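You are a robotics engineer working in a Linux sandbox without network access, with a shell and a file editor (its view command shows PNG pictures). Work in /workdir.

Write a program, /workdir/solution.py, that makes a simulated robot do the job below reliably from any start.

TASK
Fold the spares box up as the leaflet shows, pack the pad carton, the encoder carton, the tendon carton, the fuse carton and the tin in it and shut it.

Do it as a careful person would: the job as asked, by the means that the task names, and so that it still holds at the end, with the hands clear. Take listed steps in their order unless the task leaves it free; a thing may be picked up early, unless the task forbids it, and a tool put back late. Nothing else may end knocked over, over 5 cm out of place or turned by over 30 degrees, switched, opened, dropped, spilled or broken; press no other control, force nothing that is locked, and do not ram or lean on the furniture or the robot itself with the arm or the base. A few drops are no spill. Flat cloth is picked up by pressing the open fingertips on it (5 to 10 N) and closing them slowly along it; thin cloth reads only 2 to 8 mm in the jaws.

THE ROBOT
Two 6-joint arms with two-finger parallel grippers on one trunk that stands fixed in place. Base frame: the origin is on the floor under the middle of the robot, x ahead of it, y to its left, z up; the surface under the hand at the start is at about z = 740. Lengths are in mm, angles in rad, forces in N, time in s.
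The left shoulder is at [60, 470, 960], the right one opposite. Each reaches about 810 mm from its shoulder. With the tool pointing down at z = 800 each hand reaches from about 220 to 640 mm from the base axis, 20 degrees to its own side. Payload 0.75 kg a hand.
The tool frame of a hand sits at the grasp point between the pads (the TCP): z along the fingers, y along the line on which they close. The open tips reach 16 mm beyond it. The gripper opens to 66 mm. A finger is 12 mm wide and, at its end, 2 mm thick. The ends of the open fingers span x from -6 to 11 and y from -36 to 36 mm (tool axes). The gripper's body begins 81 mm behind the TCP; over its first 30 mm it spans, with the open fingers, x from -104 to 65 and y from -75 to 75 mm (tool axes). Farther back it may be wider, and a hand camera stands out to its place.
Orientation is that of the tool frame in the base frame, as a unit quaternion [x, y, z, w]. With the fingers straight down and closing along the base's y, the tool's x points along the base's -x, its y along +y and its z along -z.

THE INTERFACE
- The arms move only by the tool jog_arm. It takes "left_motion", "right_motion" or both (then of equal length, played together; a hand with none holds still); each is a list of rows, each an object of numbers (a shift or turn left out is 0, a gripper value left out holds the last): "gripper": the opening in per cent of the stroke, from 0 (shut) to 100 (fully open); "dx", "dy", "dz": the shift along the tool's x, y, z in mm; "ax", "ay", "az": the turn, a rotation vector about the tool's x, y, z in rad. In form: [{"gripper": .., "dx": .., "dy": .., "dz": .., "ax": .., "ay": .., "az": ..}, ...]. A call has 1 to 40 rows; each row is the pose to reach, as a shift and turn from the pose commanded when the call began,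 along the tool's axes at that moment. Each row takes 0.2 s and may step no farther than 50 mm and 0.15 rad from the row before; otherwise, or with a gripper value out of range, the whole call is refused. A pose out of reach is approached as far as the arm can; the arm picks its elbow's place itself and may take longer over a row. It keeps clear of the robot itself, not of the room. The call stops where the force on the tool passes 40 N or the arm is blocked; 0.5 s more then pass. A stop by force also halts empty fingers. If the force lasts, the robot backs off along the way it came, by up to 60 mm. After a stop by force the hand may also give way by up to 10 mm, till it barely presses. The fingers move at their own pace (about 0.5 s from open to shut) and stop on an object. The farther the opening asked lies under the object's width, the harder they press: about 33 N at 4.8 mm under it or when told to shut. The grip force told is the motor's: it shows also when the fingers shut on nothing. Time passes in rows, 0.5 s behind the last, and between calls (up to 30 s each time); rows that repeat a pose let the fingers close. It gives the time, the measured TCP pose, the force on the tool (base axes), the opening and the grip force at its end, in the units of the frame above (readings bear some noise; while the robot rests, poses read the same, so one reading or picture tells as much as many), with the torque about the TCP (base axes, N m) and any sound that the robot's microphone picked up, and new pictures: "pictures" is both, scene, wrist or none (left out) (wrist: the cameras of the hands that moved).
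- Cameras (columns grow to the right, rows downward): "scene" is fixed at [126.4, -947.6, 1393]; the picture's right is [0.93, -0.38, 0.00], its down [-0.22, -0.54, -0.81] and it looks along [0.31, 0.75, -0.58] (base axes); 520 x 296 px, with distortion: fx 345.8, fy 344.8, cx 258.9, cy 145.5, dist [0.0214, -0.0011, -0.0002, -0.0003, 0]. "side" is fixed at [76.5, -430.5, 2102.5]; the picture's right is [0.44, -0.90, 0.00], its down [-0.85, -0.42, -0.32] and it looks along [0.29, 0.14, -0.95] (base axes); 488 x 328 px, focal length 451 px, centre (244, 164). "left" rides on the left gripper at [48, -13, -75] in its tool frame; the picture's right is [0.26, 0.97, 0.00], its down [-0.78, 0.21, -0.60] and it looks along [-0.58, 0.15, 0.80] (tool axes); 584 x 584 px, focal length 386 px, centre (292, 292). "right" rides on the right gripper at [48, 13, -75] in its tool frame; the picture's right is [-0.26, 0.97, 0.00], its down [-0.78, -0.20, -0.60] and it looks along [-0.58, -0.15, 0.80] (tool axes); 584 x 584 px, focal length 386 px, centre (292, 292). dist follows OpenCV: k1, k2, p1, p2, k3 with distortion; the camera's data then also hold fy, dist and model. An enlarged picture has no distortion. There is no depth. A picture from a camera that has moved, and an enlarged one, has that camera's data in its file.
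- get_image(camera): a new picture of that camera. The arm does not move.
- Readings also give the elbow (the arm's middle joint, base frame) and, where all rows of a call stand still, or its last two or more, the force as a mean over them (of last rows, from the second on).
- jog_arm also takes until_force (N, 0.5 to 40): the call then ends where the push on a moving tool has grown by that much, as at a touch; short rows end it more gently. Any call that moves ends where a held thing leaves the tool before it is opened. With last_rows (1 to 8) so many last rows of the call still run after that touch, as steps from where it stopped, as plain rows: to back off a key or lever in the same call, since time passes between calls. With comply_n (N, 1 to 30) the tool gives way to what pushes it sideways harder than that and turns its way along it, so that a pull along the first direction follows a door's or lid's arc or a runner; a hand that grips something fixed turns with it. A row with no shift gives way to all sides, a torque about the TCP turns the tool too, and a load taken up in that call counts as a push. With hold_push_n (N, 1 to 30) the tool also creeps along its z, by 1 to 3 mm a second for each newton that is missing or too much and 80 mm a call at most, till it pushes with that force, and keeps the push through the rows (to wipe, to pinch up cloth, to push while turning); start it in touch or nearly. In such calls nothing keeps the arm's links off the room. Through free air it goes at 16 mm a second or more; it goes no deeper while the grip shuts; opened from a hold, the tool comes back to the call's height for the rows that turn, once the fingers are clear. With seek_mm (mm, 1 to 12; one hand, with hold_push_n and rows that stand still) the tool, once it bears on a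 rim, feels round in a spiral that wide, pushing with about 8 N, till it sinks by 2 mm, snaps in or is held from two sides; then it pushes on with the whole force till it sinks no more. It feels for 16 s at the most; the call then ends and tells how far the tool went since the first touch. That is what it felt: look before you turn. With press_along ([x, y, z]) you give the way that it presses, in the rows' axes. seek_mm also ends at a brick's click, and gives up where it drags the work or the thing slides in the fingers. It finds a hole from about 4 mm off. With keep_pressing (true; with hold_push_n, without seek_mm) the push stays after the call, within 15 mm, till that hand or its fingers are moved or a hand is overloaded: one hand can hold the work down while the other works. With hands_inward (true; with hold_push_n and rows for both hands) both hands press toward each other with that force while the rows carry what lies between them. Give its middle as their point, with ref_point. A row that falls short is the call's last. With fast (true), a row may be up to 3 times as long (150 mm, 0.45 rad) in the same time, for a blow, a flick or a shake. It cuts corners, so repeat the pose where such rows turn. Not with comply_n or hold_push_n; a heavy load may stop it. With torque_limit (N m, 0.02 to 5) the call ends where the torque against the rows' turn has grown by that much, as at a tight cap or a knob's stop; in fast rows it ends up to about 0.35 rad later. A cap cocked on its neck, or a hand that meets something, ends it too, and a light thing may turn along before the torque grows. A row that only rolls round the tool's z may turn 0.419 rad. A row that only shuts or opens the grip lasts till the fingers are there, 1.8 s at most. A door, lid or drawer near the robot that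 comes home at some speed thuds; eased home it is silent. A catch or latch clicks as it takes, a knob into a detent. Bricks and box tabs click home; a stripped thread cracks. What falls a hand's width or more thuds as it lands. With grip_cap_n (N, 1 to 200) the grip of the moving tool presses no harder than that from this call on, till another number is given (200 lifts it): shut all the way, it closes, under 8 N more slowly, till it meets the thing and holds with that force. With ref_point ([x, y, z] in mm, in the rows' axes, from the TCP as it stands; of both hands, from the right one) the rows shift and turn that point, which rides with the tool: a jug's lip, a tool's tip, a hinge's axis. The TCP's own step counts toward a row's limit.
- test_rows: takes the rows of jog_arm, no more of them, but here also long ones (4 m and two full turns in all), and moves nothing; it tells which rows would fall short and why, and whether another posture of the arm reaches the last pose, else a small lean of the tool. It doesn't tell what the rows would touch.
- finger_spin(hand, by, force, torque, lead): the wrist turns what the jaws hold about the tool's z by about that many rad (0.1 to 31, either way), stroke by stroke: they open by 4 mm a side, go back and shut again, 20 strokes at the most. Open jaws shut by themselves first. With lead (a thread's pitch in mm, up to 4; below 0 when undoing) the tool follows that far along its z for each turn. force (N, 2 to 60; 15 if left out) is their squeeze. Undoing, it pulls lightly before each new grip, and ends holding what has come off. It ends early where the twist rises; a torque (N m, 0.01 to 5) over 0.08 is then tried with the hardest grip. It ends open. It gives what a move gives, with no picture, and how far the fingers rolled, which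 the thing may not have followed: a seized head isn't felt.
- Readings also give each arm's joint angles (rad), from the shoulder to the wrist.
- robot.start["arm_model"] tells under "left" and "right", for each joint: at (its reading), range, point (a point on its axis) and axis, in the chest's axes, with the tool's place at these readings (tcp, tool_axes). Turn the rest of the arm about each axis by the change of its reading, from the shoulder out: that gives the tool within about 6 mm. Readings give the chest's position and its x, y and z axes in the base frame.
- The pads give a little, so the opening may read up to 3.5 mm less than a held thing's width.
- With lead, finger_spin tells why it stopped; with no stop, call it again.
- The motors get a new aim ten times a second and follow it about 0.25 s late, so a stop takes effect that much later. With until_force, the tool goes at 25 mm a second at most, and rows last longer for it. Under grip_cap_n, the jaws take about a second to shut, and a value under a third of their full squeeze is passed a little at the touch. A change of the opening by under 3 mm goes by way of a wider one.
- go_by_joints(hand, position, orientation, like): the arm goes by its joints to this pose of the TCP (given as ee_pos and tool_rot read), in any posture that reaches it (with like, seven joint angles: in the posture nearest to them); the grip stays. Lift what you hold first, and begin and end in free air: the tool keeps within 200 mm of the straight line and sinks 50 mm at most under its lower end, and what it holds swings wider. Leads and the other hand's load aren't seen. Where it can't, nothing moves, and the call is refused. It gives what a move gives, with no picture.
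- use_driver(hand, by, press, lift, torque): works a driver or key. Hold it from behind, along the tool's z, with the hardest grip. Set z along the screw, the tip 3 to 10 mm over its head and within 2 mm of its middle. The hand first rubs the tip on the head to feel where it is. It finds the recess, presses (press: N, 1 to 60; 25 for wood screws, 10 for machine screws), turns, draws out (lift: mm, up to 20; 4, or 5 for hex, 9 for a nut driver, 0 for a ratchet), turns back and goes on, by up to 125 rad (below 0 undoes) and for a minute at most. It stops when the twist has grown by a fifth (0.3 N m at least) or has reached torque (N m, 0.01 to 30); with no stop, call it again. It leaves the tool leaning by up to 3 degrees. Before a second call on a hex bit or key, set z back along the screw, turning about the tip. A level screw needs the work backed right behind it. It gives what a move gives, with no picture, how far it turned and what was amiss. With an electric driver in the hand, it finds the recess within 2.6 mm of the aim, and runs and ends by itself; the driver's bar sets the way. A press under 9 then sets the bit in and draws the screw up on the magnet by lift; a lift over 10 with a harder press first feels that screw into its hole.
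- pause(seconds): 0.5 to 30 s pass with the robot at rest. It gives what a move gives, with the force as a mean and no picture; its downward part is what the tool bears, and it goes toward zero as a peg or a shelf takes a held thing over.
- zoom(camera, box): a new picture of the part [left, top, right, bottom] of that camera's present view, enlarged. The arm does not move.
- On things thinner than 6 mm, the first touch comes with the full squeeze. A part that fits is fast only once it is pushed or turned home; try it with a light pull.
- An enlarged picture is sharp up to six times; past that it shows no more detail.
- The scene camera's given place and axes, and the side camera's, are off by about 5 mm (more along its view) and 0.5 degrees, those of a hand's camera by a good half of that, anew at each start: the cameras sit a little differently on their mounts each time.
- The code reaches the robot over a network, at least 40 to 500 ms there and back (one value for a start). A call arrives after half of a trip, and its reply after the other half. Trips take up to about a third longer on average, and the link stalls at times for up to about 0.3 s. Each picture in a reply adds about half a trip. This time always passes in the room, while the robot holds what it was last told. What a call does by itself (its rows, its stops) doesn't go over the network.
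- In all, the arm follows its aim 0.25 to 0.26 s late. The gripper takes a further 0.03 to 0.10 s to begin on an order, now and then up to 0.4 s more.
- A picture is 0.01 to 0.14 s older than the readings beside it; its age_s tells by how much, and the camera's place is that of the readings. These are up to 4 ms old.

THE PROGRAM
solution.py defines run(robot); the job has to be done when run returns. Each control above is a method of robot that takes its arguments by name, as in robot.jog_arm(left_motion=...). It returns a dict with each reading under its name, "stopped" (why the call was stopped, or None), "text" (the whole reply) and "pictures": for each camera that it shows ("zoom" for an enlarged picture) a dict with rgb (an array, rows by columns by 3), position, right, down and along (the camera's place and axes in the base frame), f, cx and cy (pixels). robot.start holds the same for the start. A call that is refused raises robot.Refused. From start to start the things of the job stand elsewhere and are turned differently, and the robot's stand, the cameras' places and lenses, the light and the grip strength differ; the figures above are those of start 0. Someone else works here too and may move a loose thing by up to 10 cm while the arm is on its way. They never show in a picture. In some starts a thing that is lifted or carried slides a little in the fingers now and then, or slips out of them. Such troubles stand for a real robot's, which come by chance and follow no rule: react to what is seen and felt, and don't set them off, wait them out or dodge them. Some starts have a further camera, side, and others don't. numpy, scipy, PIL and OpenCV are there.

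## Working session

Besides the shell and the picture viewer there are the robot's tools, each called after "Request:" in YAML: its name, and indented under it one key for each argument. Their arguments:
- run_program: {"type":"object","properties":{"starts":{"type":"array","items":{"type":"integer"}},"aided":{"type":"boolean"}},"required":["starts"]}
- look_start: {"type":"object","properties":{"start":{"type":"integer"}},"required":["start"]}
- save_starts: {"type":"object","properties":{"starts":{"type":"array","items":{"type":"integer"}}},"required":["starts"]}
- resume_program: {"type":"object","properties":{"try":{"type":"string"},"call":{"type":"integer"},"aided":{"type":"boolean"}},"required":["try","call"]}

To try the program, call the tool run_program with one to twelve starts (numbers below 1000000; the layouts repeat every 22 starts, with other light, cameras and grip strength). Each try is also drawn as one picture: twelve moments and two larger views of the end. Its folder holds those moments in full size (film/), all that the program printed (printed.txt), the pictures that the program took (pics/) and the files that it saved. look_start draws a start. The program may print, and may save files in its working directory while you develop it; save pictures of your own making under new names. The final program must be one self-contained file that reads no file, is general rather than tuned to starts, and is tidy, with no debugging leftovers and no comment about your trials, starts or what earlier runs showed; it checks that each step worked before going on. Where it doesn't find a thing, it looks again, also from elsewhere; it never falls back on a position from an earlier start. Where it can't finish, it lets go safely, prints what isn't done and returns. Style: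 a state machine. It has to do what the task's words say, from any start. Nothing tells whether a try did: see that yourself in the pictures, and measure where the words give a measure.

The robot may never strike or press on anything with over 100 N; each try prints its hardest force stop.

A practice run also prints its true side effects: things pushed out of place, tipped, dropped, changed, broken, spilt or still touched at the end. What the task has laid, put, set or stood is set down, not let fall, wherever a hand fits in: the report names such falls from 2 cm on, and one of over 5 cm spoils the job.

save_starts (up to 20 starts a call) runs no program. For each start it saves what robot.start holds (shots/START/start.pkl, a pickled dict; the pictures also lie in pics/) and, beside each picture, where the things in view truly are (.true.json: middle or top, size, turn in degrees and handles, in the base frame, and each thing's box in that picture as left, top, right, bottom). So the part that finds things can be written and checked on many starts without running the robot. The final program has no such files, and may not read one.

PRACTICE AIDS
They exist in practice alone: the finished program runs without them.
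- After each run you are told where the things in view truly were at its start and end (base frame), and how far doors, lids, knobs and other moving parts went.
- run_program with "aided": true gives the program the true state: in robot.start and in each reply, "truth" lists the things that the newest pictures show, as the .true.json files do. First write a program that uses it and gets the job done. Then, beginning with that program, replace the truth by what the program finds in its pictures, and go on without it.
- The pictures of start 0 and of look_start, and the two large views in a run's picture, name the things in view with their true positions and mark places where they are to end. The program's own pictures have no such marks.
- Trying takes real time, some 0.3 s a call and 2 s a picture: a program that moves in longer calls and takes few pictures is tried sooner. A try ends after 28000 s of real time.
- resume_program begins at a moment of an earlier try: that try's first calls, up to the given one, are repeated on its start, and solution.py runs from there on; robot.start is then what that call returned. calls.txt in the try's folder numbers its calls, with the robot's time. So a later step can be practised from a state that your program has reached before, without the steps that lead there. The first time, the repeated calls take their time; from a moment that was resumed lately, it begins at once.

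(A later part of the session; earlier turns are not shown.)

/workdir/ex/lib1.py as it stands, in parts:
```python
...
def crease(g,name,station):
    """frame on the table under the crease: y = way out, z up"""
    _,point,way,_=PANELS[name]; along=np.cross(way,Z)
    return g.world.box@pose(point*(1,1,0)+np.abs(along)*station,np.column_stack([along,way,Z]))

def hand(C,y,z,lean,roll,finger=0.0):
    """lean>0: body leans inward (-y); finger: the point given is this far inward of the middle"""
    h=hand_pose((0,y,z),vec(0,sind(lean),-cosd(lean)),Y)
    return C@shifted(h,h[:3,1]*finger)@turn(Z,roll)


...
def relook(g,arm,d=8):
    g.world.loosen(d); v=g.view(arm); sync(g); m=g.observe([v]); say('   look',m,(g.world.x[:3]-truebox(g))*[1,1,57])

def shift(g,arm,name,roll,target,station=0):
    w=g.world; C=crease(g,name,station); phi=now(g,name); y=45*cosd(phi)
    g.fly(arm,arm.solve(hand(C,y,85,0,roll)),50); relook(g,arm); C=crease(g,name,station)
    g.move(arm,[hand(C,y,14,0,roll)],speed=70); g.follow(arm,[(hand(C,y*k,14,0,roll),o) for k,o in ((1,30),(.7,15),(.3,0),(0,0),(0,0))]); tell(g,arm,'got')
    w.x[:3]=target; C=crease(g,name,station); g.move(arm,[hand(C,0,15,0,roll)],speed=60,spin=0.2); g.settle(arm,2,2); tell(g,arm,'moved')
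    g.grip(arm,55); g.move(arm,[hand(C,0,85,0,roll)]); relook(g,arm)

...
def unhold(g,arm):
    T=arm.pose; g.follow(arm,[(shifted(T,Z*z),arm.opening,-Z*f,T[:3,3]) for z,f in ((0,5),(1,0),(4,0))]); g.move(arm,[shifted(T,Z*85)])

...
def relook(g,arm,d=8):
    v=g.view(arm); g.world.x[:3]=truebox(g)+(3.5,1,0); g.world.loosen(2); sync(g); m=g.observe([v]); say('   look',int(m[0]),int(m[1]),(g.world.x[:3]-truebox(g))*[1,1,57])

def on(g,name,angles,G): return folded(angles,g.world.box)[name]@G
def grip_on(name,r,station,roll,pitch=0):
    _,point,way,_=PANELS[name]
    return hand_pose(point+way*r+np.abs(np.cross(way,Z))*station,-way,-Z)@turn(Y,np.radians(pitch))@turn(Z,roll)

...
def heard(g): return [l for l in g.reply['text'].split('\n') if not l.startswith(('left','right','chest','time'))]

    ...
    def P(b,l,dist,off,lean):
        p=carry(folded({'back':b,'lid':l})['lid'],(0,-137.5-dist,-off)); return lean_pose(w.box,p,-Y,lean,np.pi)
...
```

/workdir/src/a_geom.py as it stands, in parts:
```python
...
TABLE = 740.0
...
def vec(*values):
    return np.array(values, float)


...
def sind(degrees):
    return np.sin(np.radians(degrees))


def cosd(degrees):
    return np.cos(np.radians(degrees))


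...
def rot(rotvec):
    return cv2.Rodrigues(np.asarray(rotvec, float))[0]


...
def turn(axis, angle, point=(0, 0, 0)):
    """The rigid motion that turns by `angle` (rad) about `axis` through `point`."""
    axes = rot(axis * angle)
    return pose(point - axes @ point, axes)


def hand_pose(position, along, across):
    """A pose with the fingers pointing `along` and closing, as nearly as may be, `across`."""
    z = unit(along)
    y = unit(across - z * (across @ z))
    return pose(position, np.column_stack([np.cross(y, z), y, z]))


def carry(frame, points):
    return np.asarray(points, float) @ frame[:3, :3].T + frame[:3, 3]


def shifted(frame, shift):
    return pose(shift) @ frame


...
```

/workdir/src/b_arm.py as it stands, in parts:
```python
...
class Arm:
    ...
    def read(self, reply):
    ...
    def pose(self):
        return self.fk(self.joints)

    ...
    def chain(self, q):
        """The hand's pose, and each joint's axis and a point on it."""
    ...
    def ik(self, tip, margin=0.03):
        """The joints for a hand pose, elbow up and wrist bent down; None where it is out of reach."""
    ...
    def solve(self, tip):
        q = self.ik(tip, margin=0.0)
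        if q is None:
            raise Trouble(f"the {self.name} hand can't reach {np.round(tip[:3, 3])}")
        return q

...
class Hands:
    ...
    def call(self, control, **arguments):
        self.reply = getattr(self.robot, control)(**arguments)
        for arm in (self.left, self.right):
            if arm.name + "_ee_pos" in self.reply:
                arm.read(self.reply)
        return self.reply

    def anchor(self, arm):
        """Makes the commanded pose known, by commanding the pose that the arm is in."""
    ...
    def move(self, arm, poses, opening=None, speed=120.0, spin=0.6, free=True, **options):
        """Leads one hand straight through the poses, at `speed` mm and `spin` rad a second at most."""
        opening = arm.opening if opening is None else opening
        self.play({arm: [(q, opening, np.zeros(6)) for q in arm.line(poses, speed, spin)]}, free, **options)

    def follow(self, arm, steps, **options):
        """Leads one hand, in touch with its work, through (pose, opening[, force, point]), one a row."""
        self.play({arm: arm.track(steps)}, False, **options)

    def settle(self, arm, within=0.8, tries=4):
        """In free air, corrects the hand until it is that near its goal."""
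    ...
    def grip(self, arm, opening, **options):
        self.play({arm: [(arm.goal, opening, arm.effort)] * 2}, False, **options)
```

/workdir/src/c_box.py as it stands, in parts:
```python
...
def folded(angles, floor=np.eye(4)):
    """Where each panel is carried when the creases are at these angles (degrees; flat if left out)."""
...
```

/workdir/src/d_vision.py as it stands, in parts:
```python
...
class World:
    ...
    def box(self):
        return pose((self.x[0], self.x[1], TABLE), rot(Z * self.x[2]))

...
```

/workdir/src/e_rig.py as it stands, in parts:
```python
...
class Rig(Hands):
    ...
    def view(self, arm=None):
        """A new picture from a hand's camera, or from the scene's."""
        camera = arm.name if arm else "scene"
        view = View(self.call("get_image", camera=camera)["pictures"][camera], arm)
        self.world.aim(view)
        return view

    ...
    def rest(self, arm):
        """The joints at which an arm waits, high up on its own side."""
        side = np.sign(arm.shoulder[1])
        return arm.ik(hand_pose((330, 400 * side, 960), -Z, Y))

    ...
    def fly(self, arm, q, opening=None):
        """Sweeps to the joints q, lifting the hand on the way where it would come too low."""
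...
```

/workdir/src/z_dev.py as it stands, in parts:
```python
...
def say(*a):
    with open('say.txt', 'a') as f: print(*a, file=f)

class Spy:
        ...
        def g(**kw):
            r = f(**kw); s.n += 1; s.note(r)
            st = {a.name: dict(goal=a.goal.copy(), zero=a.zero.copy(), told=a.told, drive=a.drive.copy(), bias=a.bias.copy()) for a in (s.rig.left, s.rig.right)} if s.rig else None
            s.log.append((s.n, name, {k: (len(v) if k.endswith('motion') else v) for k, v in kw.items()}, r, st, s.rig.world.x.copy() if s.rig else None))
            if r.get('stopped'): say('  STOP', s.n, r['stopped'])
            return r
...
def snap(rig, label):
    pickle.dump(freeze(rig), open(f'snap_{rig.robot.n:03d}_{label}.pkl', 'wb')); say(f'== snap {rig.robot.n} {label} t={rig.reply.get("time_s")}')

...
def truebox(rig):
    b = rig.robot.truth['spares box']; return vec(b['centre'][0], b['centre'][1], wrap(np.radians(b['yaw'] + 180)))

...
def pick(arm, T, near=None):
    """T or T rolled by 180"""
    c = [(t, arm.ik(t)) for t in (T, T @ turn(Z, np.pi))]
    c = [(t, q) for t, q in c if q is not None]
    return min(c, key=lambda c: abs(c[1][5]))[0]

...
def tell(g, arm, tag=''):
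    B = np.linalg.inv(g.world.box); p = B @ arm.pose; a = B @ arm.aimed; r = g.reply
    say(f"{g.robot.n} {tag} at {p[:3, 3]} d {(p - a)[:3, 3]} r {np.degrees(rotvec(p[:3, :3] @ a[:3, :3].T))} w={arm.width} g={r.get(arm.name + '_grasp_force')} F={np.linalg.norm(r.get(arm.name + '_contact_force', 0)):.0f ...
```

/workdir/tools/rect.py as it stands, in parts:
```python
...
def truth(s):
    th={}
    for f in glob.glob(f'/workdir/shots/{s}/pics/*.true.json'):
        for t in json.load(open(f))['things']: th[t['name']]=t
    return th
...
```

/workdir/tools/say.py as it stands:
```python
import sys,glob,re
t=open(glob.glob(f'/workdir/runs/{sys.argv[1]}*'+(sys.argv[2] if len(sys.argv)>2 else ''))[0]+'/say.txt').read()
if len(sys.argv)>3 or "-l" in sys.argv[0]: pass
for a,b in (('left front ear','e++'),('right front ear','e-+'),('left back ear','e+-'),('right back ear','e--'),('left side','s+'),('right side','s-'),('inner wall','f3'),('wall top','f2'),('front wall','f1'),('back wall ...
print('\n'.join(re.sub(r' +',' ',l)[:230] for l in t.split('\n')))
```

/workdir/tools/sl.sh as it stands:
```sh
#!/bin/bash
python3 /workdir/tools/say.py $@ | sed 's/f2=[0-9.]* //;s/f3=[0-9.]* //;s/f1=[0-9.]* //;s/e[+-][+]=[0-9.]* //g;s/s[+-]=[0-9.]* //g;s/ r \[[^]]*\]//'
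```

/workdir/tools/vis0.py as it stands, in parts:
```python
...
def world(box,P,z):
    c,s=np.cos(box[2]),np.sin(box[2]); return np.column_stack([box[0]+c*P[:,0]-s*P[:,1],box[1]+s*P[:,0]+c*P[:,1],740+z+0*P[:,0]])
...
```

Request:
resume_program:
  try: "057_start14"
  call: 469
  aided: true

```text
start 14: the program ran to its end; ended at 877 s after 28 calls; force stops 0; side effects: spares box lid is still touched; picture: runs/059_start14/film.png
truly, at the start (base frame, mm): spares box middle [352.0, -164.0, 741.0], turned -176.0 degrees; pad carton middle [352.0, 107.0, 749.0], turned 105.0 degrees; spares box inside top [352.0, -166.0, 743.0], turned -176.0 degrees; encoder carton middle [333.0, 206.0, 750.0], turned 29.0 degrees; tendon carton middle [562.0, 183.0, 749.0], turned -138.0 degrees; fuse carton middle [433.0, 133.0, 749.0], turned 119.0 degrees; tin middle [636.0, 120.0, 749.0], turned 178.0 degrees; spares box right side middle [245.0, -172.0, 741.0], turned to -0.0 degrees (shut 90.0, open 0.0); spares box front wall middle [343.0, -52.0, 741.0], turned to -0.0 degrees (shut 90.0, open 0.0); spares box right front ear middle [237.0, -60.0, 741.0], turned to -0.0 degrees (shut 90.0, open 0.0); spares box wall top middle [341.0, -23.0, 741.0], turned to -0.0 degrees (shut 90.0, open 0.0); spares box back wall middle [361.0, -276.0, 741.0], turned to -0.0 degrees (shut 90.0, open 0.0); spares box left side middle [459.0, -155.0, 741.0], turned to -0.0 degrees (shut 90.0, open 0.0); spares box inner wall middle [339.0, 5.0, 741.0], turned to -0.0 degrees (shut 90.0, open 0.0); spares box right back ear middle [254.0, -284.0, 741.0], turned to 0.0 degrees (shut 90.0, open 0.0); spares box left front ear middle [450.0, -43.0, 741.0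], turned to -0.0 degrees (shut 90.0, open 0.0)
truly, at the end (base frame, mm): spares box middle [397.0, 25.0, 741.0], turned -179.0 degrees; pad carton middle [437.0, 204.0, 749.0], turned 105.0 degrees; spares box inside top [397.0, 23.0, 743.0], turned -179.0 degrees; encoder carton middle [333.0, 206.0, 750.0], turned 29.0 degrees; tendon carton middle [562.0, 183.0, 749.0], turned -138.0 degrees; fuse carton middle [434.0, 142.0, 749.0], turned 119.0 degrees; tin middle [636.0, 120.0, 749.0], turned 178.0 degrees; spares box lid middle [399.0, -51.0, 859.0], turned to 56.8 degrees (shut 90.0, open 0.0); spares box lid flap middle [398.0, 3.0, 919.0], turned to 99.0 degrees (shut 90.0, open 0.0); spares box right lid wing middle [321.0, -33.0, 853.0], turned to 88.6 degrees (shut 90.0, open 0.0); spares box left lid wing middle [475.0, -30.0, 853.0], turned to 92.4 degrees (shut 90.0, open 0.0); spares box wall top middle [396.0, 108.0, 793.0], turned to 85.6 degrees (shut 90.0, open 0.0); spares box front wall middle [396.0, 111.0, 767.0], turned to 89.5 degrees (shut 90.0, open 0.0); spares box inner wall middle [396.0, 104.0, 768.0], turned to 93.6 degrees (shut 90.0, open 0.0); spares box right side middle [316.0, 23.0, 767.0], turned to 90.5 degrees (shut 90.0, open 0.0); spares box back wall middle [399.0, -75.0, 764.0], turned to 60.0 degrees (shut 90.0, open 0.0)
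truly, parts that move: spares box right side turns from 90 (shut) to 0 (open) degrees: -0 at the start, -0 to 91.5 on the way, 90.5 at the end; spares box front wall turns from 90 (shut) to 0 (open) degrees: -0 at the start, -0 to 90.6 on the way, 89.5 at the end; spares box right front ear turns from 90 (shut) to 0 (open) degrees: -0 at the start, -0 to -0 on the way, -0 at the end; spares box wall top turns from 90 (shut) to 0 (open) degrees: -0 at the start, -0 to 85.8 on the way, 85.6 at the end; spares box back wall turns from 90 (shut) to 0 (open) degrees: -0 at the start, -0 to 90.5 on the way, 60 at the end; spares box left side turns from 90 (shut) to 0 (open) degrees: -0 at the start, -0 to 89.6 on the way, 89.6 at the end; spares box inner wall turns from 90 (shut) to 0 (open) degrees: -0 at the start, -0 to 100.6 on the way, 93.6 at the end; spares box right back ear turns from 90 (shut) to 0 (open) degrees: 0 at the start, 0 to 90.1 on the way, 89.5 at the end
```

```bash
cd /workdir; tools/sl.sh 059 | grep -v "^\['stops so far: [0-9], the hardest at 46 N'\]$"
```

```text
474 clamp at [-77.8 62.7 49.6] d [ 3.6 -5.3 16.6] w=2.0 g=31.1 F=21 | flap=99.0 w-=88.7 lid=-1.7 w+=92.8 e--=86.0 | box [399,-85,742] -176.0
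== snap 474 clamp t=836.7
476 under at [ -0.4 -300.4 25.8] d [-0.4 0.5 -0.7] w=0.0 g=24.1 F=4 | flap=99.0 lid=-1.7 w-=88.6 w+=92.8 e--=86.1 | box [399,-86,742] -176.0
477 b34 at [ -0.5 -259.7 98.9] d [-0.5 -1.1 1. ] w=0.0 g=23.9 F=12 | flap=99.0 lid=3.7 w-=88.6 w+=92.8 e--=87.3 | box [399,-86,742] -176.0
478 b61 at [ 1.6 -186.2 167.4] d [ 1.6 -1.9 1.1] w=0.0 g=24.8 F=8 | flap=99.0 lid=9.5 w-=88.6 w+=92.8 e--=88.4 | box [399,-86,742] -176.0
479 b88 at [ 1.1 -89.4 192.4] d [ 1.1 -1.6 -1.2] w=0.0 g=24.0 F=10 | flap=99.0 lid=9.7 w-=88.6 w+=92.8 e--=89.4 | box [399,-87,742] -176.0
480 low at [ 0.4 -97. 91.9] d [ 0.4 -4. -0.1] w=0.0 g=24.0 F=5 | lid=6.6 bk=84.3 w-=88.6 e--=89.4 e+-=89.2 | box [399,-87,741] -176.0
== snap 481 low t=None
483 l30 at [ 3.8 -73.8 91.6] d [ 3.8 -3.4 2.7] w=0.0 g=None F=0 | lid=21.9 bk=90.5 e--=90.1 w-=88.6 e+-=90.1 | box [400,-85,741] -175.0
['taken']
485 l54 at [ 3. -57.6 81. ] d [ 3. -0.8 2. ] w=0.0 g=None F=0 | lid=47.7 bk=90.5 e--=90.1 w-=89.3 e+-=90.1 | box [400,-85,741] -175.0
['taken']
== snap 485 hooked t=None
487 away at [-81.8 201.6 102.5] d [-0.9 3.6 -0.5] w=19.9 g=0.1 F=11 | lid=36.7 bk=88.2 e--=89.5 e+-=89.5 w-=89.0 w+=92.8 flap=99.0 | box [401,-68,741] -178.0
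489 l72 at [ 3.5 -49. 73.4] d [3.5 1. 4.9] w=0.0 g=None F=0 | bk=90.5 lid=47.8 e--=90.0 e+-=90.0 w-=89.0 w+=92.8 flap=99.0 | box [401,-68,741] -178.0
['taken']
491 l84 at [ 3.6 -44.9 67.4] d [3.6 2.4 6.9] w=0.0 g=None F=0 | bk=90.5 lid=61.5 e--=90.0 e+-=90.0 w-=89.0 w+=92.8 flap=99.0 | box [401,-68,741] -178.0
['taken']
== snap 491 nearly t=None
492 front at [ 1.7 42.9 66.9] d [ 1.7 -0.1 4.8] w=0.0 g=24.5 F=14 | bk=90.5 lid=62.8 e--=90.0 e+-=90.0 flap=99.0 w-=89.0 w+=92.8 | box [400,20,741] -178.0
493 pressed at [-0.3 40.6 55. ] d [-0.3 -2.7 0.7] w=0.0 g=24.4 F=9 | bk=87.6 e--=89.5 lid=94.3 e+-=89.5 w-=88.6 w+=92.5 | box [398,17,741] -178.0
== snap 493 pressed t=868.1
496 free at [ 1.3 43.3 142.8] d [1.6 2.6 2.9] w=0.0 g=None F=0 | lid=56.8 flap=99.0 w-=88.6 w+=92.4 bk=60.2 | box [397,25,741] -179.0
['taken']
497 later at [ 2.2 43.9 145.5] d [2.5 3.2 5.5] w=0.0 g=24.0 F=6 | lid=56.8 flap=99.0 w-=88.6 w+=92.4 bk=60.0 | box [397,25,741] -179.0
== snap 497 end t=876.5
```

```bash
cd /workdir
cat >> ex/lib1.py <<'E'

SLOT={'pad carton':(-34,-40,40,0),'tendon carton':(-34,33,36,0),'encoder carton':(28,-50,42,0),'tin':(28,1,43,0),'fuse carton':(28,43,50,1)}
def devpack(g,arm,name):
    t=g.robot.truth[name]; u,v,wd,long=SLOT[name]; p=vec(*t['centre'][:2],TABLE+5)+(3,1,0); best=None
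    yaws=np.arange(0,360,15) if name=='tin' else t['yaw']+90*long+vec(0,180)
    for lean in (0,10,-10,20,-20,28,-28):
        for yaw in yaws:
            for flip in (0,180):
                H=hand_pose((0,0,0),-Z,Y)@turn(Y,np.radians(lean))
                T=pose(p,rot(Z*np.radians(yaw)))@H; U=g.world.box@pose((u,v,8.5),rot(Z*np.radians(90+flip)))@H
                qs=[arm.ik(shifted(A,Z*z),0.1) for A in (T,U) for z in (0,75)]
                if all(q is not None for q in qs):
                    c=abs(lean)+5*abs(qs[0][5]-qs[2][5])+max(0,np.linalg.norm(arm.chain(qs[2])[2][3]-arm.shoulder)-560)
                    if best is None or c<best[0]: best=(c,T,U,lean)
    if best is None: say('no way',name); return
    _,T,U,lean=best; g.fly(arm,arm.solve(shifted(T,Z*75)),66); g.move(arm,[T]); g.grip(arm,0); tell(g,arm,name+' %d'%lean)
    g.move(arm,[shifted(T,Z*75)]); g.fly(arm,arm.solve(shifted(U,Z*75))); g.move(arm,[shifted(U,Z*6)]); g.settle(arm,1.5,2); g.move(arm,[U],speed=30); g.grip(arm,arm.width+10); tell(g,arm,'set'); g.move(arm,[shifted(U,Z*75)])
E
cat > ex/p19.py <<'E'
def experiment(g):
    L,R,w=g.left,g.right,g.world
    T0=hand(crease(g,('side',-1),0),0,80,0,0); r2=0 if np.allclose(pick(R,T0),T0) else np.pi
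    g.fly(L,g.rest(L)); g.fly(R,R.solve(hand(crease(g,('side',-1),-30),0,90,0,r2))); relook(g,R)
    shift(g,R,('side',-1),r2,(390,-20,0),station=-30); g.fly(R,g.rest(R))
    for n in ('fuse carton','pad carton','encoder carton','tendon carton','tin'):
        g.fly(L,L.solve(hand_pose((400,150,900),-Z,Y))); g.view(L); devpack(g,L,n)
    g.view(L); g.fly(L,g.rest(L)); snap(g,'packed')
E
./b ex/p19.py 051 428
```

```text
1148 lines
```

Request:
resume_program:
  try: "051_start14"
  call: 428
  aided: true

```text
start 14: the program ran to its end; ended at 872 s after 79 calls; force stops 0; side effects: none; picture: runs/060_start14/film.png
truly, at the start (base frame, mm): spares box middle [352.0, -164.0, 741.0], turned -176.0 degrees; pad carton middle [352.0, 107.0, 749.0], turned 105.0 degrees; spares box inside top [352.0, -166.0, 743.0], turned -176.0 degrees; encoder carton middle [333.0, 206.0, 750.0], turned 29.0 degrees; tendon carton middle [562.0, 183.0, 749.0], turned -138.0 degrees; fuse carton middle [433.0, 133.0, 749.0], turned 119.0 degrees; tin middle [636.0, 120.0, 749.0], turned 178.0 degrees; spares box right side middle [245.0, -172.0, 741.0], turned to -0.0 degrees (shut 90.0, open 0.0); spares box front wall middle [343.0, -52.0, 741.0], turned to -0.0 degrees (shut 90.0, open 0.0); spares box right front ear middle [237.0, -60.0, 741.0], turned to -0.0 degrees (shut 90.0, open 0.0); spares box wall top middle [341.0, -23.0, 741.0], turned to -0.0 degrees (shut 90.0, open 0.0); spares box back wall middle [361.0, -276.0, 741.0], turned to -0.0 degrees (shut 90.0, open 0.0); spares box left side middle [459.0, -155.0, 741.0], turned to -0.0 degrees (shut 90.0, open 0.0); spares box inner wall middle [339.0, 5.0, 741.0], turned to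 -0.0 degrees (shut 90.0, open 0.0); spares box right back ear middle [254.0, -284.0, 741.0], turned to 0.0 degrees (shut 90.0, open 0.0); spares box left front ear middle [450.0, -43.0, 741.0], turned to -0.0 degrees (shut 90.0, open 0.0)
truly, at the end (base frame, mm): spares box middle [386.0, -19.0, 741.0], turned -179.0 degrees; pad carton middle [352.0, -60.0, 752.0], turned 91.0 degrees; spares box inside top [386.0, -21.0, 743.0], turned -179.0 degrees; encoder carton middle [417.0, -73.0, 753.0], turned 91.0 degrees; tendon carton middle [352.0, 16.0, 752.0], turned -90.0 degrees; fuse carton middle [414.0, 24.0, 752.0], turned -180.0 degrees; tin middle [415.0, -16.0, 752.0], turned 134.0 degrees; spares box lid flap middle [390.0, -330.0, 760.0], turned to 60.1 degrees (shut 90.0, open 0.0); spares box right lid wing middle [311.0, -242.0, 761.0], turned to 88.7 degrees (shut 90.0, open 0.0); spares box lid middle [388.0, -238.0, 742.0], turned to -0.0 degrees (shut 90.0, open 0.0); spares box left lid wing middle [464.0, -241.0, 761.0], turned to 92.9 degrees (shut 90.0, open 0.0); tennis ball middle [449.0, -665.0, 777.0], turned -67.0 degrees; spares box right back ear middle [333.0, -106.0, 768.0], turned to 84.0 degrees (shut 90.0, open 0.0); spares box back wall middle [387.0, -131.0, 742.0], turned to 0.0 degrees (shut 90.0, open 0.0); small white tray middle [449.0, -665.0, 751.0], turned -67.0 degrees; spares box left back ear middle [440.0, -105.0, 768.0], turned to 83.7 degrees (shut 90.0, open 0.0)
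truly, parts that move: spares box right side turns from 90 (shut) to 0 (open) degrees: -0 at the start, -0 to 89.3 on the way, 88.6 at the end; spares box front wall turns from 90 (shut) to 0 (open) degrees: -0 at the start, -0 to 89.6 on the way, 89.6 at the end; spares box right front ear turns from 90 (shut) to 0 (open) degrees: -0 at the start, -0 to 89.7 on the way, 89.7 at the end; spares box wall top turns from 90 (shut) to 0 (open) degrees: -0 at the start, -0 to 78.8 on the way, 78.4 at the end; spares box back wall turns from 90 (shut) to 0 (open) degrees: -0 at the start, -0.1 to 0.2 on the way, 0 at the end; spares box left side turns from 90 (shut) to 0 (open) degrees: -0 at the start, -0 to 88.9 on the way, 88.6 at the end; spares box inner wall turns from 90 (shut) to 0 (open) degrees: -0 at the start, -0 to 100.6 on the way, 100.6 at the end; spares box right back ear turns from 90 (shut) to 0 (open) degrees: 0 at the start, 0 to 84.7 on the way, 84 at the end
```

```bash
cd /workdir; tools/sl.sh 060 | cut -c1-130; ls runs/060*/pics | tail -3
```

```text
 look 91 109 [2.8 0.5 0.4]
 look 98 113 [3.1 0.7 0.4]
435 got at [-80.9 -30. 14.5] d [ 0.5 -0. 0.5] w=2.0 g=30.9 F=7 | e--=84.0 e+-=83.7 | box [404,-5,742] -176.0 tilt 1
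436 moved at [-80.7 -31.5 14.9] d [ 0.7 -1.5 -0.1] w=2.0 g=31.4 F=18 | e--=84.0 e+-=83.7 | box [388,-20,743] -179.0 tilt 1
 look 97 127 [3.5 0.9 0.5]
445 fuse carton 0 at [ 44.2 156.8 1.2] d [-2.6 4.1 -3.8] w=48.7 g=31.2 F=10 | flap=60.1 e+-=83.7 e--=84.0 | box [387,-20,742] -180
452 set at [29. 41.6 8.1] d [ 1. -1.4 -0.4] w=59.0 g=0.0 F=21 | e+-=83.7 e--=84.0 | box [387,-20,742] -180.0
458 pad carton -20 at [ 53.2 223.2 3.6] d [-0.2 1.6 -1.4] w=38.8 g=31.0 F=5 | flap=60.1 w-=88.7 | box [387,-20,742] -180.0
465 set at [-34.1 -39.8 5.6] d [-0.1 0.2 -2.9] w=49.0 g=0.0 F=5 | e--=84.0 e+-=83.7 | box [384,-19,741] -179.0
471 encoder carton 28 at [-50.6 223.8 6.3] d [ 2. -2.8 1.3] w=41.1 g=31.3 F=6 | flap=60.1 w-=88.7 | box [384,-19,741] -179.0
478 set at [ 28.3 -50.2 9.4] d [ 0.3 -0.2 0.9] w=50.7 g=0.1 F=7 | e+-=83.7 e--=84.0 | box [386,-19,741] -179.0
484 tendon carton 0 at [175.6 200.1 5.1] d [-0.7 -1.5 0.1] w=34.2 g=30.6 F=8 | flap=60.1 w-=88.7 w+=92.9 | box [386,-19,741] -179.
491 set at [-34.2 30.8 9.5] d [-0.2 -2.2 1. ] w=44.4 g=0.1 F=4 | e--=84.0 e+-=83.7 | box [386,-19,741] -179.0
497 tin 28 at [253.2 135.2 11.1] d [ 3.5 -2.8 6.1] w=40.2 g=31.1 F=7 | flap=60.1 w-=88.7 e+-=83.7 w+=92.9 | box [386,-19,741] -179
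504 set at [28.1 1.1 8.9] d [0.1 0.1 0.4] w=50.3 g=0.1 F=8 | e+-=83.7 e--=84.0 | box [386,-19,741] -179.0
== snap 507 packed t=871.7
== snap 507 end t=871.7

573_left.png
585_left.json
585_left.png
```

View /workdir/runs/060_start14/film.png

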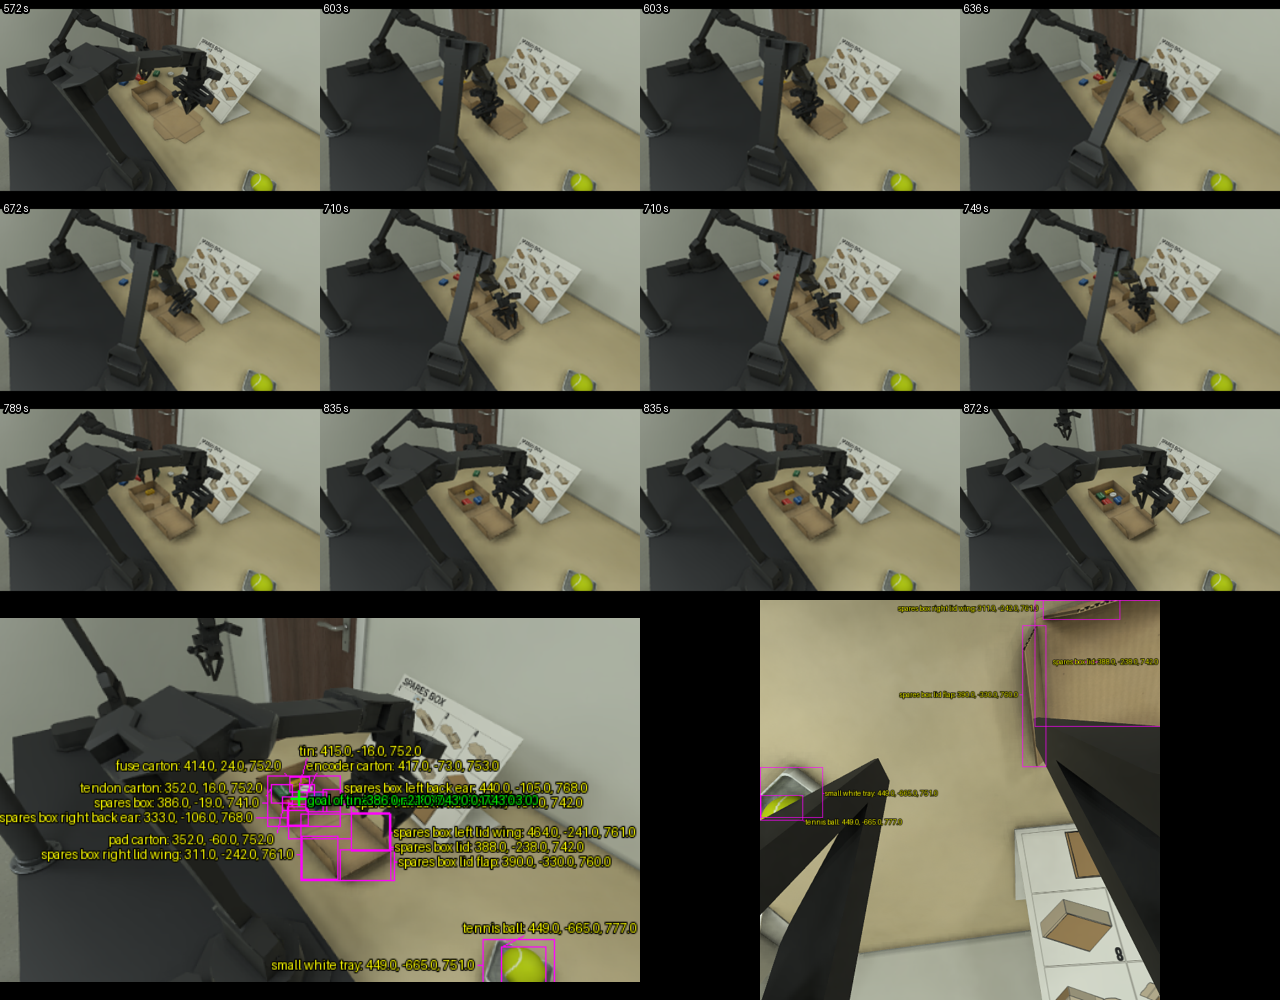

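```bash
cd /workdir
cat >> ex/lib1.py <<'E'

def rollfor(arm,f):
    c=[(np.abs([q[5] for q in qs]).max(),r) for r in (0,np.pi) for qs in [[arm.ik(T) for T in f(r)]] if all(q is not None for q in qs)]
    return min(c)[1]

def lidpt(b,l,d,off=0,f=0,r=None):
    F=folded({'back':b,'lid':l,'flap':f})
    return carry(F['lid'],(0,-137.5-d,-off))[1:] if r is None else carry(F['flap'],(0,-301.3-r,-off))[1:]

def shovel(g,back):
    L,R,w=g.left,g.right,g.world
    def A(p,lean,o,roll): return hand(crease(g,'back',0),-86.7-p[0],p[1],-lean,roll,o/2),o
    def K(b,gap,roll):
        lean=np.interp(b,[15,40],[42,50]); p=lidpt(b,0,163.8)+20*vec(sind(lean),-cosd(lean))+(11+gap)*vec(-cosd(lean),-sind(lean))
        return A(p,lean,np.interp(b,[35,70],[0,66]),roll)
    end=lambda r: A(vec(-88.5+66*cosd(50),32+66*sind(50)),50,66,r)
    roll=rollfor(R,lambda r:[K(b,0,r)[0] for b in (back,60,88)]+[end(r)[0]]); say('roll',roll)
    T=K(back,12,roll)[0]; g.fly(R,R.solve(shifted(T,vec(0,-30,50))),0); g.move(R,[T]); tell(g,R,'under')
    for part in np.array_split(np.linspace(back,86,24),3): g.follow(R,[K(b,0,roll) for b in part]); tell(g,R,'b%d'%part[-1])
    g.move(R,[A(lidpt(88,0,120,4),50,66,roll)[0],A(lidpt(90,0,53,2),50,66,roll)[0]],speed=60,free=False); g.view(); tell(g,R,'low'); snap(g,'low')
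    for part in ((8,16,24),(32,40,46,51)):
        g.move(R,[A(lidpt(90,l,53,0),50,66,roll)[0] for l in part],speed=30,free=False); g.view(); tell(g,R,'l%d'%part[-1])
    snap(g,'hooked')

def tuck(g):
    L,R,w=g.left,g.right,g.world; C=crease(g,'front',0)
    def V(l,f,roll,gap=0,d=134,r=20,F=0):
        a=lidpt(90,l,d); b=lidpt(90,l,0,gap,f,r); e=b-a; lean=np.degrees(np.arctan2(-e[1],e[0])); o=np.linalg.norm(e)
        T=hand(C,a[0]-86.6,a[1],-lean,roll,o/2); return T,o
    def A(l,lean,o,roll,d=134,F=0):
        a=lidpt(90,l,d); T=hand(C,a[0]-86.6,a[1],-lean,roll,o/2); return T,o,-Z*F,carry(w.box,(0,*a))
    roll=rollfor(L,lambda r:[A(40,0,66,r)[0],V(62,60,r)[0],V(80,105,r)[0],A(92,10,66,r)[0]]); say('roll',roll)
    g.fly(L,L.solve(shifted(A(35,-10,66,roll)[0],vec(0,30,30))),66); g.view(L); tell(g,L,'above')
    g.move(L,[A(l,lean,66,roll)[0] for l,lean in ((38,-10),(48,-12),(56,-10),(64,-5))],speed=50,free=False); g.view(); tell(g,L,'on lid')
    g.follow(L,[V(64,60,roll,gap) for gap in (12,8,4,0)]+[V(l,f,roll) for l,f in zip(np.linspace(64,70,10),np.linspace(64,106,10))],loose=True); g.view(); tell(g,L,'folded')
    g.follow(L,[V(l,f,roll) for l,f in zip(np.linspace(71,80,8),np.linspace(106,102,8))],loose=True); g.view(); tell(g,L,'in'); snap(g,'in')
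    T,o=V(80,102,roll); lean=np.degrees(np.arccos(-T[2,2]))
    g.follow(L,[A(80,a,b,roll) for a,b in zip(np.linspace(lean,10,6),np.linspace(o,60,6))],loose=True); tell(g,L,'opened')
    g.follow(L,[A(l,10,60,roll,F=F) for l,F in zip(np.linspace(81,91,8),np.linspace(0,3,8))]+[A(91,10,60,roll,F=3)]*5,loose=True); g.view(); tell(g,L,'down'); say(heard(g)); snap(g,'down')
    g.move(R,[shifted(R.aimed,vec(0,-40,40)),shifted(R.aimed,vec(0,-100,100))]); tell(g,R,'R off')
    unhold(g,L); g.view(); tell(g,L,'free'); g.call('pause',seconds=20); g.view(L); tell(g,L,'later')
E
cat > ex/p20.py <<'E'
def experiment(g):
    L,R,w=g.left,g.right,g.world; roll=np.pi
    C=crease(g,'flap',0); g.fly(R,R.solve(hand(C,20,85,0,roll)),50); relook(g,R)
    G=grip_on('flap',22,0,roll); P=lambda b,l,f: on(g,'flap',{'back':b,'lid':l,'flap':f},G)
    g.move(R,[shifted(P(0,0,65),-P(0,0,65)[:3,2]*40),P(0,0,65)],speed=70,opening=30); g.grip(R,0); tell(g,R,'clamped')
    for part in ((10,20,30,40),(50,60,70)):
        g.move(R,[P(b,0,65-b*0.3) for b in part],speed=70,free=False); tell(g,R,'b')
    g.call('pause',seconds=2)
    g.move(R,[P(b,0,f) for b,f in ((55,52),(40,58),(26,60))],speed=70,free=False); g.grip(R,50); T=R.aimed; g.move(R,[shifted(T,-T[:3,2]*50)]); g.view(); tell(g,R,'free'); snap(g,'raised')
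    w.x[:3]=truebox(g)+(3.5,1,0)
    b=np.degrees(np.arcsin((g.robot.truth['lid']['centre'][2]-741)/133)); say(b)
    shovel(g,b); tuck(g)
E
./b ex/p20.py 060 507
```

```text
1193 lines
```

Request:
resume_program:
  try: "060_start14"
  call: 507
  aided: true

```text
start 14: the program ran to its end; ended at 895 s after 13 calls; force stops 1, the hardest at 56 N; side effects: none; picture: runs/061_start14/film.png
truly, at the start (base frame, mm): spares box middle [352.0, -164.0, 741.0], turned -176.0 degrees; pad carton middle [352.0, 107.0, 749.0], turned 105.0 degrees; spares box inside top [352.0, -166.0, 743.0], turned -176.0 degrees; encoder carton middle [333.0, 206.0, 750.0], turned 29.0 degrees; tendon carton middle [562.0, 183.0, 749.0], turned -138.0 degrees; fuse carton middle [433.0, 133.0, 749.0], turned 119.0 degrees; tin middle [636.0, 120.0, 749.0], turned 178.0 degrees; spares box right side middle [245.0, -172.0, 741.0], turned to -0.0 degrees (shut 90.0, open 0.0); spares box front wall middle [343.0, -52.0, 741.0], turned to -0.0 degrees (shut 90.0, open 0.0); spares box right front ear middle [237.0, -60.0, 741.0], turned to -0.0 degrees (shut 90.0, open 0.0); spares box wall top middle [341.0, -23.0, 741.0], turned to -0.0 degrees (shut 90.0, open 0.0); spares box back wall middle [361.0, -276.0, 741.0], turned to -0.0 degrees (shut 90.0, open 0.0); spares box left side middle [459.0, -155.0, 741.0], turned to -0.0 degrees (shut 90.0, open 0.0); spares box inner wall middle [339.0, 5.0, 741.0], turned to -0.0 degrees (shut 90.0, open 0.0); spares box right back ear middle [254.0, -284.0, 741.0], turned to 0.0 degrees (shut 90.0, open 0.0); spares box left front ear middle [450.0, -43.0, 741.0], turned to -0.0 degrees (shut 90.0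, open 0.0)
truly, at the end (base frame, mm): spares box middle [382.0, -13.0, 741.0], turned -179.0 degrees; pad carton middle [349.0, -52.0, 752.0], turned 91.0 degrees; spares box inside top [382.0, -14.0, 743.0], turned -179.0 degrees; encoder carton middle [413.0, -64.0, 753.0], turned 91.0 degrees; tendon carton middle [348.0, 25.0, 752.0], turned -90.0 degrees; fuse carton middle [409.0, 51.0, 752.0], turned -179.0 degrees; tin middle [412.0, 16.0, 752.0], turned 135.0 degrees; spares box lid flap middle [387.0, -324.0, 760.0], turned to 60.2 degrees (shut 90.0, open 0.0); spares box lid middle [386.0, -232.0, 741.0], turned to -0.0 degrees (shut 90.0, open 0.0); spares box left lid wing middle [462.0, -234.0, 761.0], turned to 92.9 degrees (shut 90.0, open 0.0); spares box right lid wing middle [308.0, -237.0, 761.0], turned to 88.7 degrees (shut 90.0, open 0.0); spares box back wall middle [384.0, -125.0, 741.0], turned to 0.0 degrees (shut 90.0, open 0.0); spares box left back ear middle [437.0, -98.0, 768.0], turned to 83.7 degrees (shut 90.0, open 0.0); spares box right back ear middle [330.0, -100.0, 768.0], turned to 84.0 degrees (shut 90.0, open 0.0); small white tray middle [449.0, -665.0, 751.0], turned -67.0 degrees; tennis ball middle [449.0, -665.0, 777.0], turned -67.0 degrees
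truly, parts that move: spares box right side turns from 90 (shut) to 0 (open) degrees: -0 at the start, -0 to 89.3 on the way, 88.6 at the end; spares box front wall turns from 90 (shut) to 0 (open) degrees: -0 at the start, -0 to 89.6 on the way, 89.6 at the end; spares box right front ear turns from 90 (shut) to 0 (open) degrees: -0 at the start, -0 to -0 on the way, -0 at the end; spares box wall top turns from 90 (shut) to 0 (open) degrees: -0 at the start, -0 to 78.5 on the way, 78.4 at the end; spares box back wall turns from 90 (shut) to 0 (open) degrees: -0 at the start, -0.1 to 10.2 on the way, 0 at the end; spares box left side turns from 90 (shut) to 0 (open) degrees: -0 at the start, -0 to 88.8 on the way, 88.6 at the end; spares box inner wall turns from 90 (shut) to 0 (open) degrees: -0 at the start, -0 to 100.6 on the way, 100.6 at the end; spares box right back ear turns from 90 (shut) to 0 (open) degrees: 0 at the start, 0 to 84 on the way, 84 at the end
```

```bash
cd /workdir; tools/sl.sh 061 | sed 's/e[+-]-=[0-9.]* //g'
```

```text
 look 48 47 [ 5.3 2. -0.3]
511 clamped at [ 2.4 -310.6 21.4] d [ 2.4 -0. 0.2] w=2.0 g=31.8 F=7 | flap=63.7 w+=92.9 w-=88.7 | box [386,-19,741] -179.0
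512 b at [ 1.1 -252.3 160.5] d [ 1.1 -2.4 -0.6] w=2.0 g=31.0 F=10 | flap=62.0 lid=9.0 w+=92.9 w-=88.7 bk=10.2 | box [386,0,759] -179.0 tilt 12
513 b at [ -0.1 -151.4 224.5] d [-0.1 -0.3 1.5] w=2.0 g=30.2 F=16 | flap=71.1 lid=9.0 w+=92.9 w-=88.7 bk=10.0 | box [386,65,775] -179.0 tilt 23
518 free at [ 1.1 -283.9 169.2] d [1.1 0.7 2. ] w=49.9 g=None F=0 | flap=60.2 w+=92.9 w-=88.7 | box [382,-13,741] -179.0
== snap 518 raised t=None
0.0
roll 3.141592653589793
 STOP 520 stopped in row 3 (right hand): the force on the tool passed its limit at 56 N (the readings are from after the stop); the commanded pose is now the measured one
(most recent call last):
 File "solution.py", line 810, in run
 try: experiment(rig)
 File "solution.py", line 1191, in experiment
 shovel(g,b); tuck(g)
 File "solution.py", line 1156, in shovel
 T=K(back,12,roll)[0]; g.fly(R,R.solve(shifted(T,vec(0,-30,50))),0); g.move(R,[T]); tell(g,R,'under')
 File "solution.py", line 320, in move
 self.play({arm: [(q, opening, np.zeros(6)) for q in arm.line(poses, speed, spin)]}, free, **options)
 File "solution.py", line 303, in play
 raise Trouble(fault)
<run_path>.Trouble: stopped in row 3 (right hand): the force on the tool passed its limit at 56 N (the readings are from after the stop); the commanded pose is now the measured one

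== snap 520 end t=895.4
```

```bash
cd /workdir
python3 - <<'E'
s=open('ex/lib1.py').read()
s=s.replace("end=lambda r: A(vec(-88.5+66*cosd(50),32+66*sind(50)),50,66,r)","end=lambda r: A(lidpt(90,57,55),41,66,r)")
s=s.replace("((8,16,24),(32,40,46,51)):\n        g.move(R,[A(lidpt(90,l,53,0),50,66,roll)[0]","((8,16,24),(32,40,46,52,57)):\n        g.move(R,[A(lidpt(90,l,55,0),np.interp(l,[30,57],[50,41]),66,roll)[0]")
s=s.replace("g.fly(L,L.solve(shifted(A(35,-10,66,roll)[0],vec(0,30,30))),66); g.view(L); tell(g,L,'above')","g.move(L,[shifted(L.aimed,vec(0,40,20)),shifted(L.aimed,vec(0,50,110))]); tell(g,L,'off'); g.fly(L,L.solve(A(38,20,66,roll)[0]),66); g.view(L); tell(g,L,'above')")
s=s.replace("((38,-10),(48,-12),(56,-10),(64,-5))","((48,15),(56,12),(64,12))")
open('ex/lib1.py','w').write(s)
s=open('ex/p20.py').read()
s=s.replace("    G=grip_on(","    Cf=crease(g,'front',0); rl=rollfor(L,lambda r:[hand(Cf,-3.4,z,0,r) for z in (33,90)]); g.fly(L,L.solve(hand(Cf,-3.4,90,0,rl)),36); g.move(L,[hand(Cf,-3.4,33,0,rl)]); g.grip(L,0); tell(g,L,'anchor')\n    G=grip_on(")
s=s.replace("    shovel(g,b)","    g.grip(L,36); g.move(L,[hand(Cf,-3.4,75,0,rl),hand(Cf,25,70,-40,rl)]); g.move(L,[hand(Cf,15,42,-40,rl),hand(Cf,4,40,-40,rl)],opening=0,speed=40); tell(g,L,'stop'); snap(g,'stop')\n    shovel(g,b)")
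open('ex/p20.py','w').write(s)
E
./b ex/p20.py 060 507
```

```text
1195 lines
```

Request:
resume_program:
  try: "060_start14"
  call: 507
  aided: true

```text
start 14: the program ran to its end; ended at 963 s after 46 calls; force stops 0; side effects: spares box flap is still touched; picture: runs/062_start14/film.png
truly, at the start (base frame, mm): spares box middle [352.0, -164.0, 741.0], turned -176.0 degrees; pad carton middle [352.0, 107.0, 749.0], turned 105.0 degrees; spares box inside top [352.0, -166.0, 743.0], turned -176.0 degrees; encoder carton middle [333.0, 206.0, 750.0], turned 29.0 degrees; tendon carton middle [562.0, 183.0, 749.0], turned -138.0 degrees; fuse carton middle [433.0, 133.0, 749.0], turned 119.0 degrees; tin middle [636.0, 120.0, 749.0], turned 178.0 degrees; spares box right side middle [245.0, -172.0, 741.0], turned to -0.0 degrees (shut 90.0, open 0.0); spares box front wall middle [343.0, -52.0, 741.0], turned to -0.0 degrees (shut 90.0, open 0.0); spares box right front ear middle [237.0, -60.0, 741.0], turned to -0.0 degrees (shut 90.0, open 0.0); spares box wall top middle [341.0, -23.0, 741.0], turned to -0.0 degrees (shut 90.0, open 0.0); spares box back wall middle [361.0, -276.0, 741.0], turned to -0.0 degrees (shut 90.0, open 0.0); spares box left side middle [459.0, -155.0, 741.0], turned to -0.0 degrees (shut 90.0, open 0.0); spares box inner wall middle [339.0, 5.0, 741.0], turned to -0.0 degrees (shut 90.0, open 0.0); spares box right back ear middle [254.0, -284.0, 741.0], turned to 0.0 degrees (shut 90.0, open 0.0); spares box left front ear middle [450.0, -43.0, 741.0], turned to -0.0 degrees (shut 90.0, open 0.0)
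truly, at the end (base frame, mm): spares box middle [394.0, -22.0, 741.0], turned -179.0 degrees; pad carton middle [360.0, -62.0, 752.0], turned 90.0 degrees; spares box inside top [394.0, -24.0, 743.0], turned -179.0 degrees; encoder carton middle [425.0, -77.0, 753.0], turned 90.0 degrees; tin middle [423.0, -19.0, 752.0], turned 134.0 degrees; spares box lid flap middle [393.0, 39.0, 888.0], turned to 31.3 degrees (shut 90.0, open 0.0); spares box wall top middle [393.0, 62.0, 793.0], turned to 76.9 degrees (shut 90.0, open 0.0); spares box lid middle [394.0, -48.0, 839.0], turned to 61.9 degrees (shut 90.0, open 0.0); spares box inner wall middle [393.0, 58.0, 769.0], turned to 102.1 degrees (shut 90.0, open 0.0); spares box front wall middle [393.0, 65.0, 767.0], turned to 89.6 degrees (shut 90.0, open 0.0); spares box right lid wing middle [317.0, -35.0, 825.0], turned to 88.6 degrees (shut 90.0, open 0.0); spares box left lid wing middle [471.0, -33.0, 825.0], turned to 90.5 degrees (shut 90.0, open 0.0); spares box back wall middle [395.0, -112.0, 767.0], turned to 82.6 degrees (shut 90.0, open 0.0); spares box right side middle [312.0, -23.0, 767.0], turned to 89.1 degrees (shut 90.0, open 0.0); spares box left side middle [476.0, -21.0, 767.0], turned to 89.0 degrees (shut 90.0, open 0.0); spares box right back ear middle [342.0, -106.0, 767.0], turned to 89.0 degrees (shut 90.0, open 0.0)
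truly, parts that move: spares box right side turns from 90 (shut) to 0 (open) degrees: -0 at the start, -0 to 89.1 on the way, 89.1 at the end; spares box front wall turns from 90 (shut) to 0 (open) degrees: -0 at the start, -0 to 90.5 on the way, 89.6 at the end; spares box right front ear turns from 90 (shut) to 0 (open) degrees: -0 at the start, -0 to -0 on the way, -0 at the end; spares box wall top turns from 90 (shut) to 0 (open) degrees: -0 at the start, -0 to 78.4 on the way, 76.9 at the end; spares box back wall turns from 90 (shut) to 0 (open) degrees: -0 at the start, -0 to 90.5 on the way, 82.6 at the end; spares box left side turns from 90 (shut) to 0 (open) degrees: -0 at the start, -0 to 89.1 on the way, 89 at the end; spares box inner wall turns from 90 (shut) to 0 (open) degrees: -0 at the start, -0 to 103.4 on the way, 102.1 at the end; spares box right back ear turns from 90 (shut) to 0 (open) degrees: 0 at the start, 0 to 90.1 on the way, 89 at the end
```

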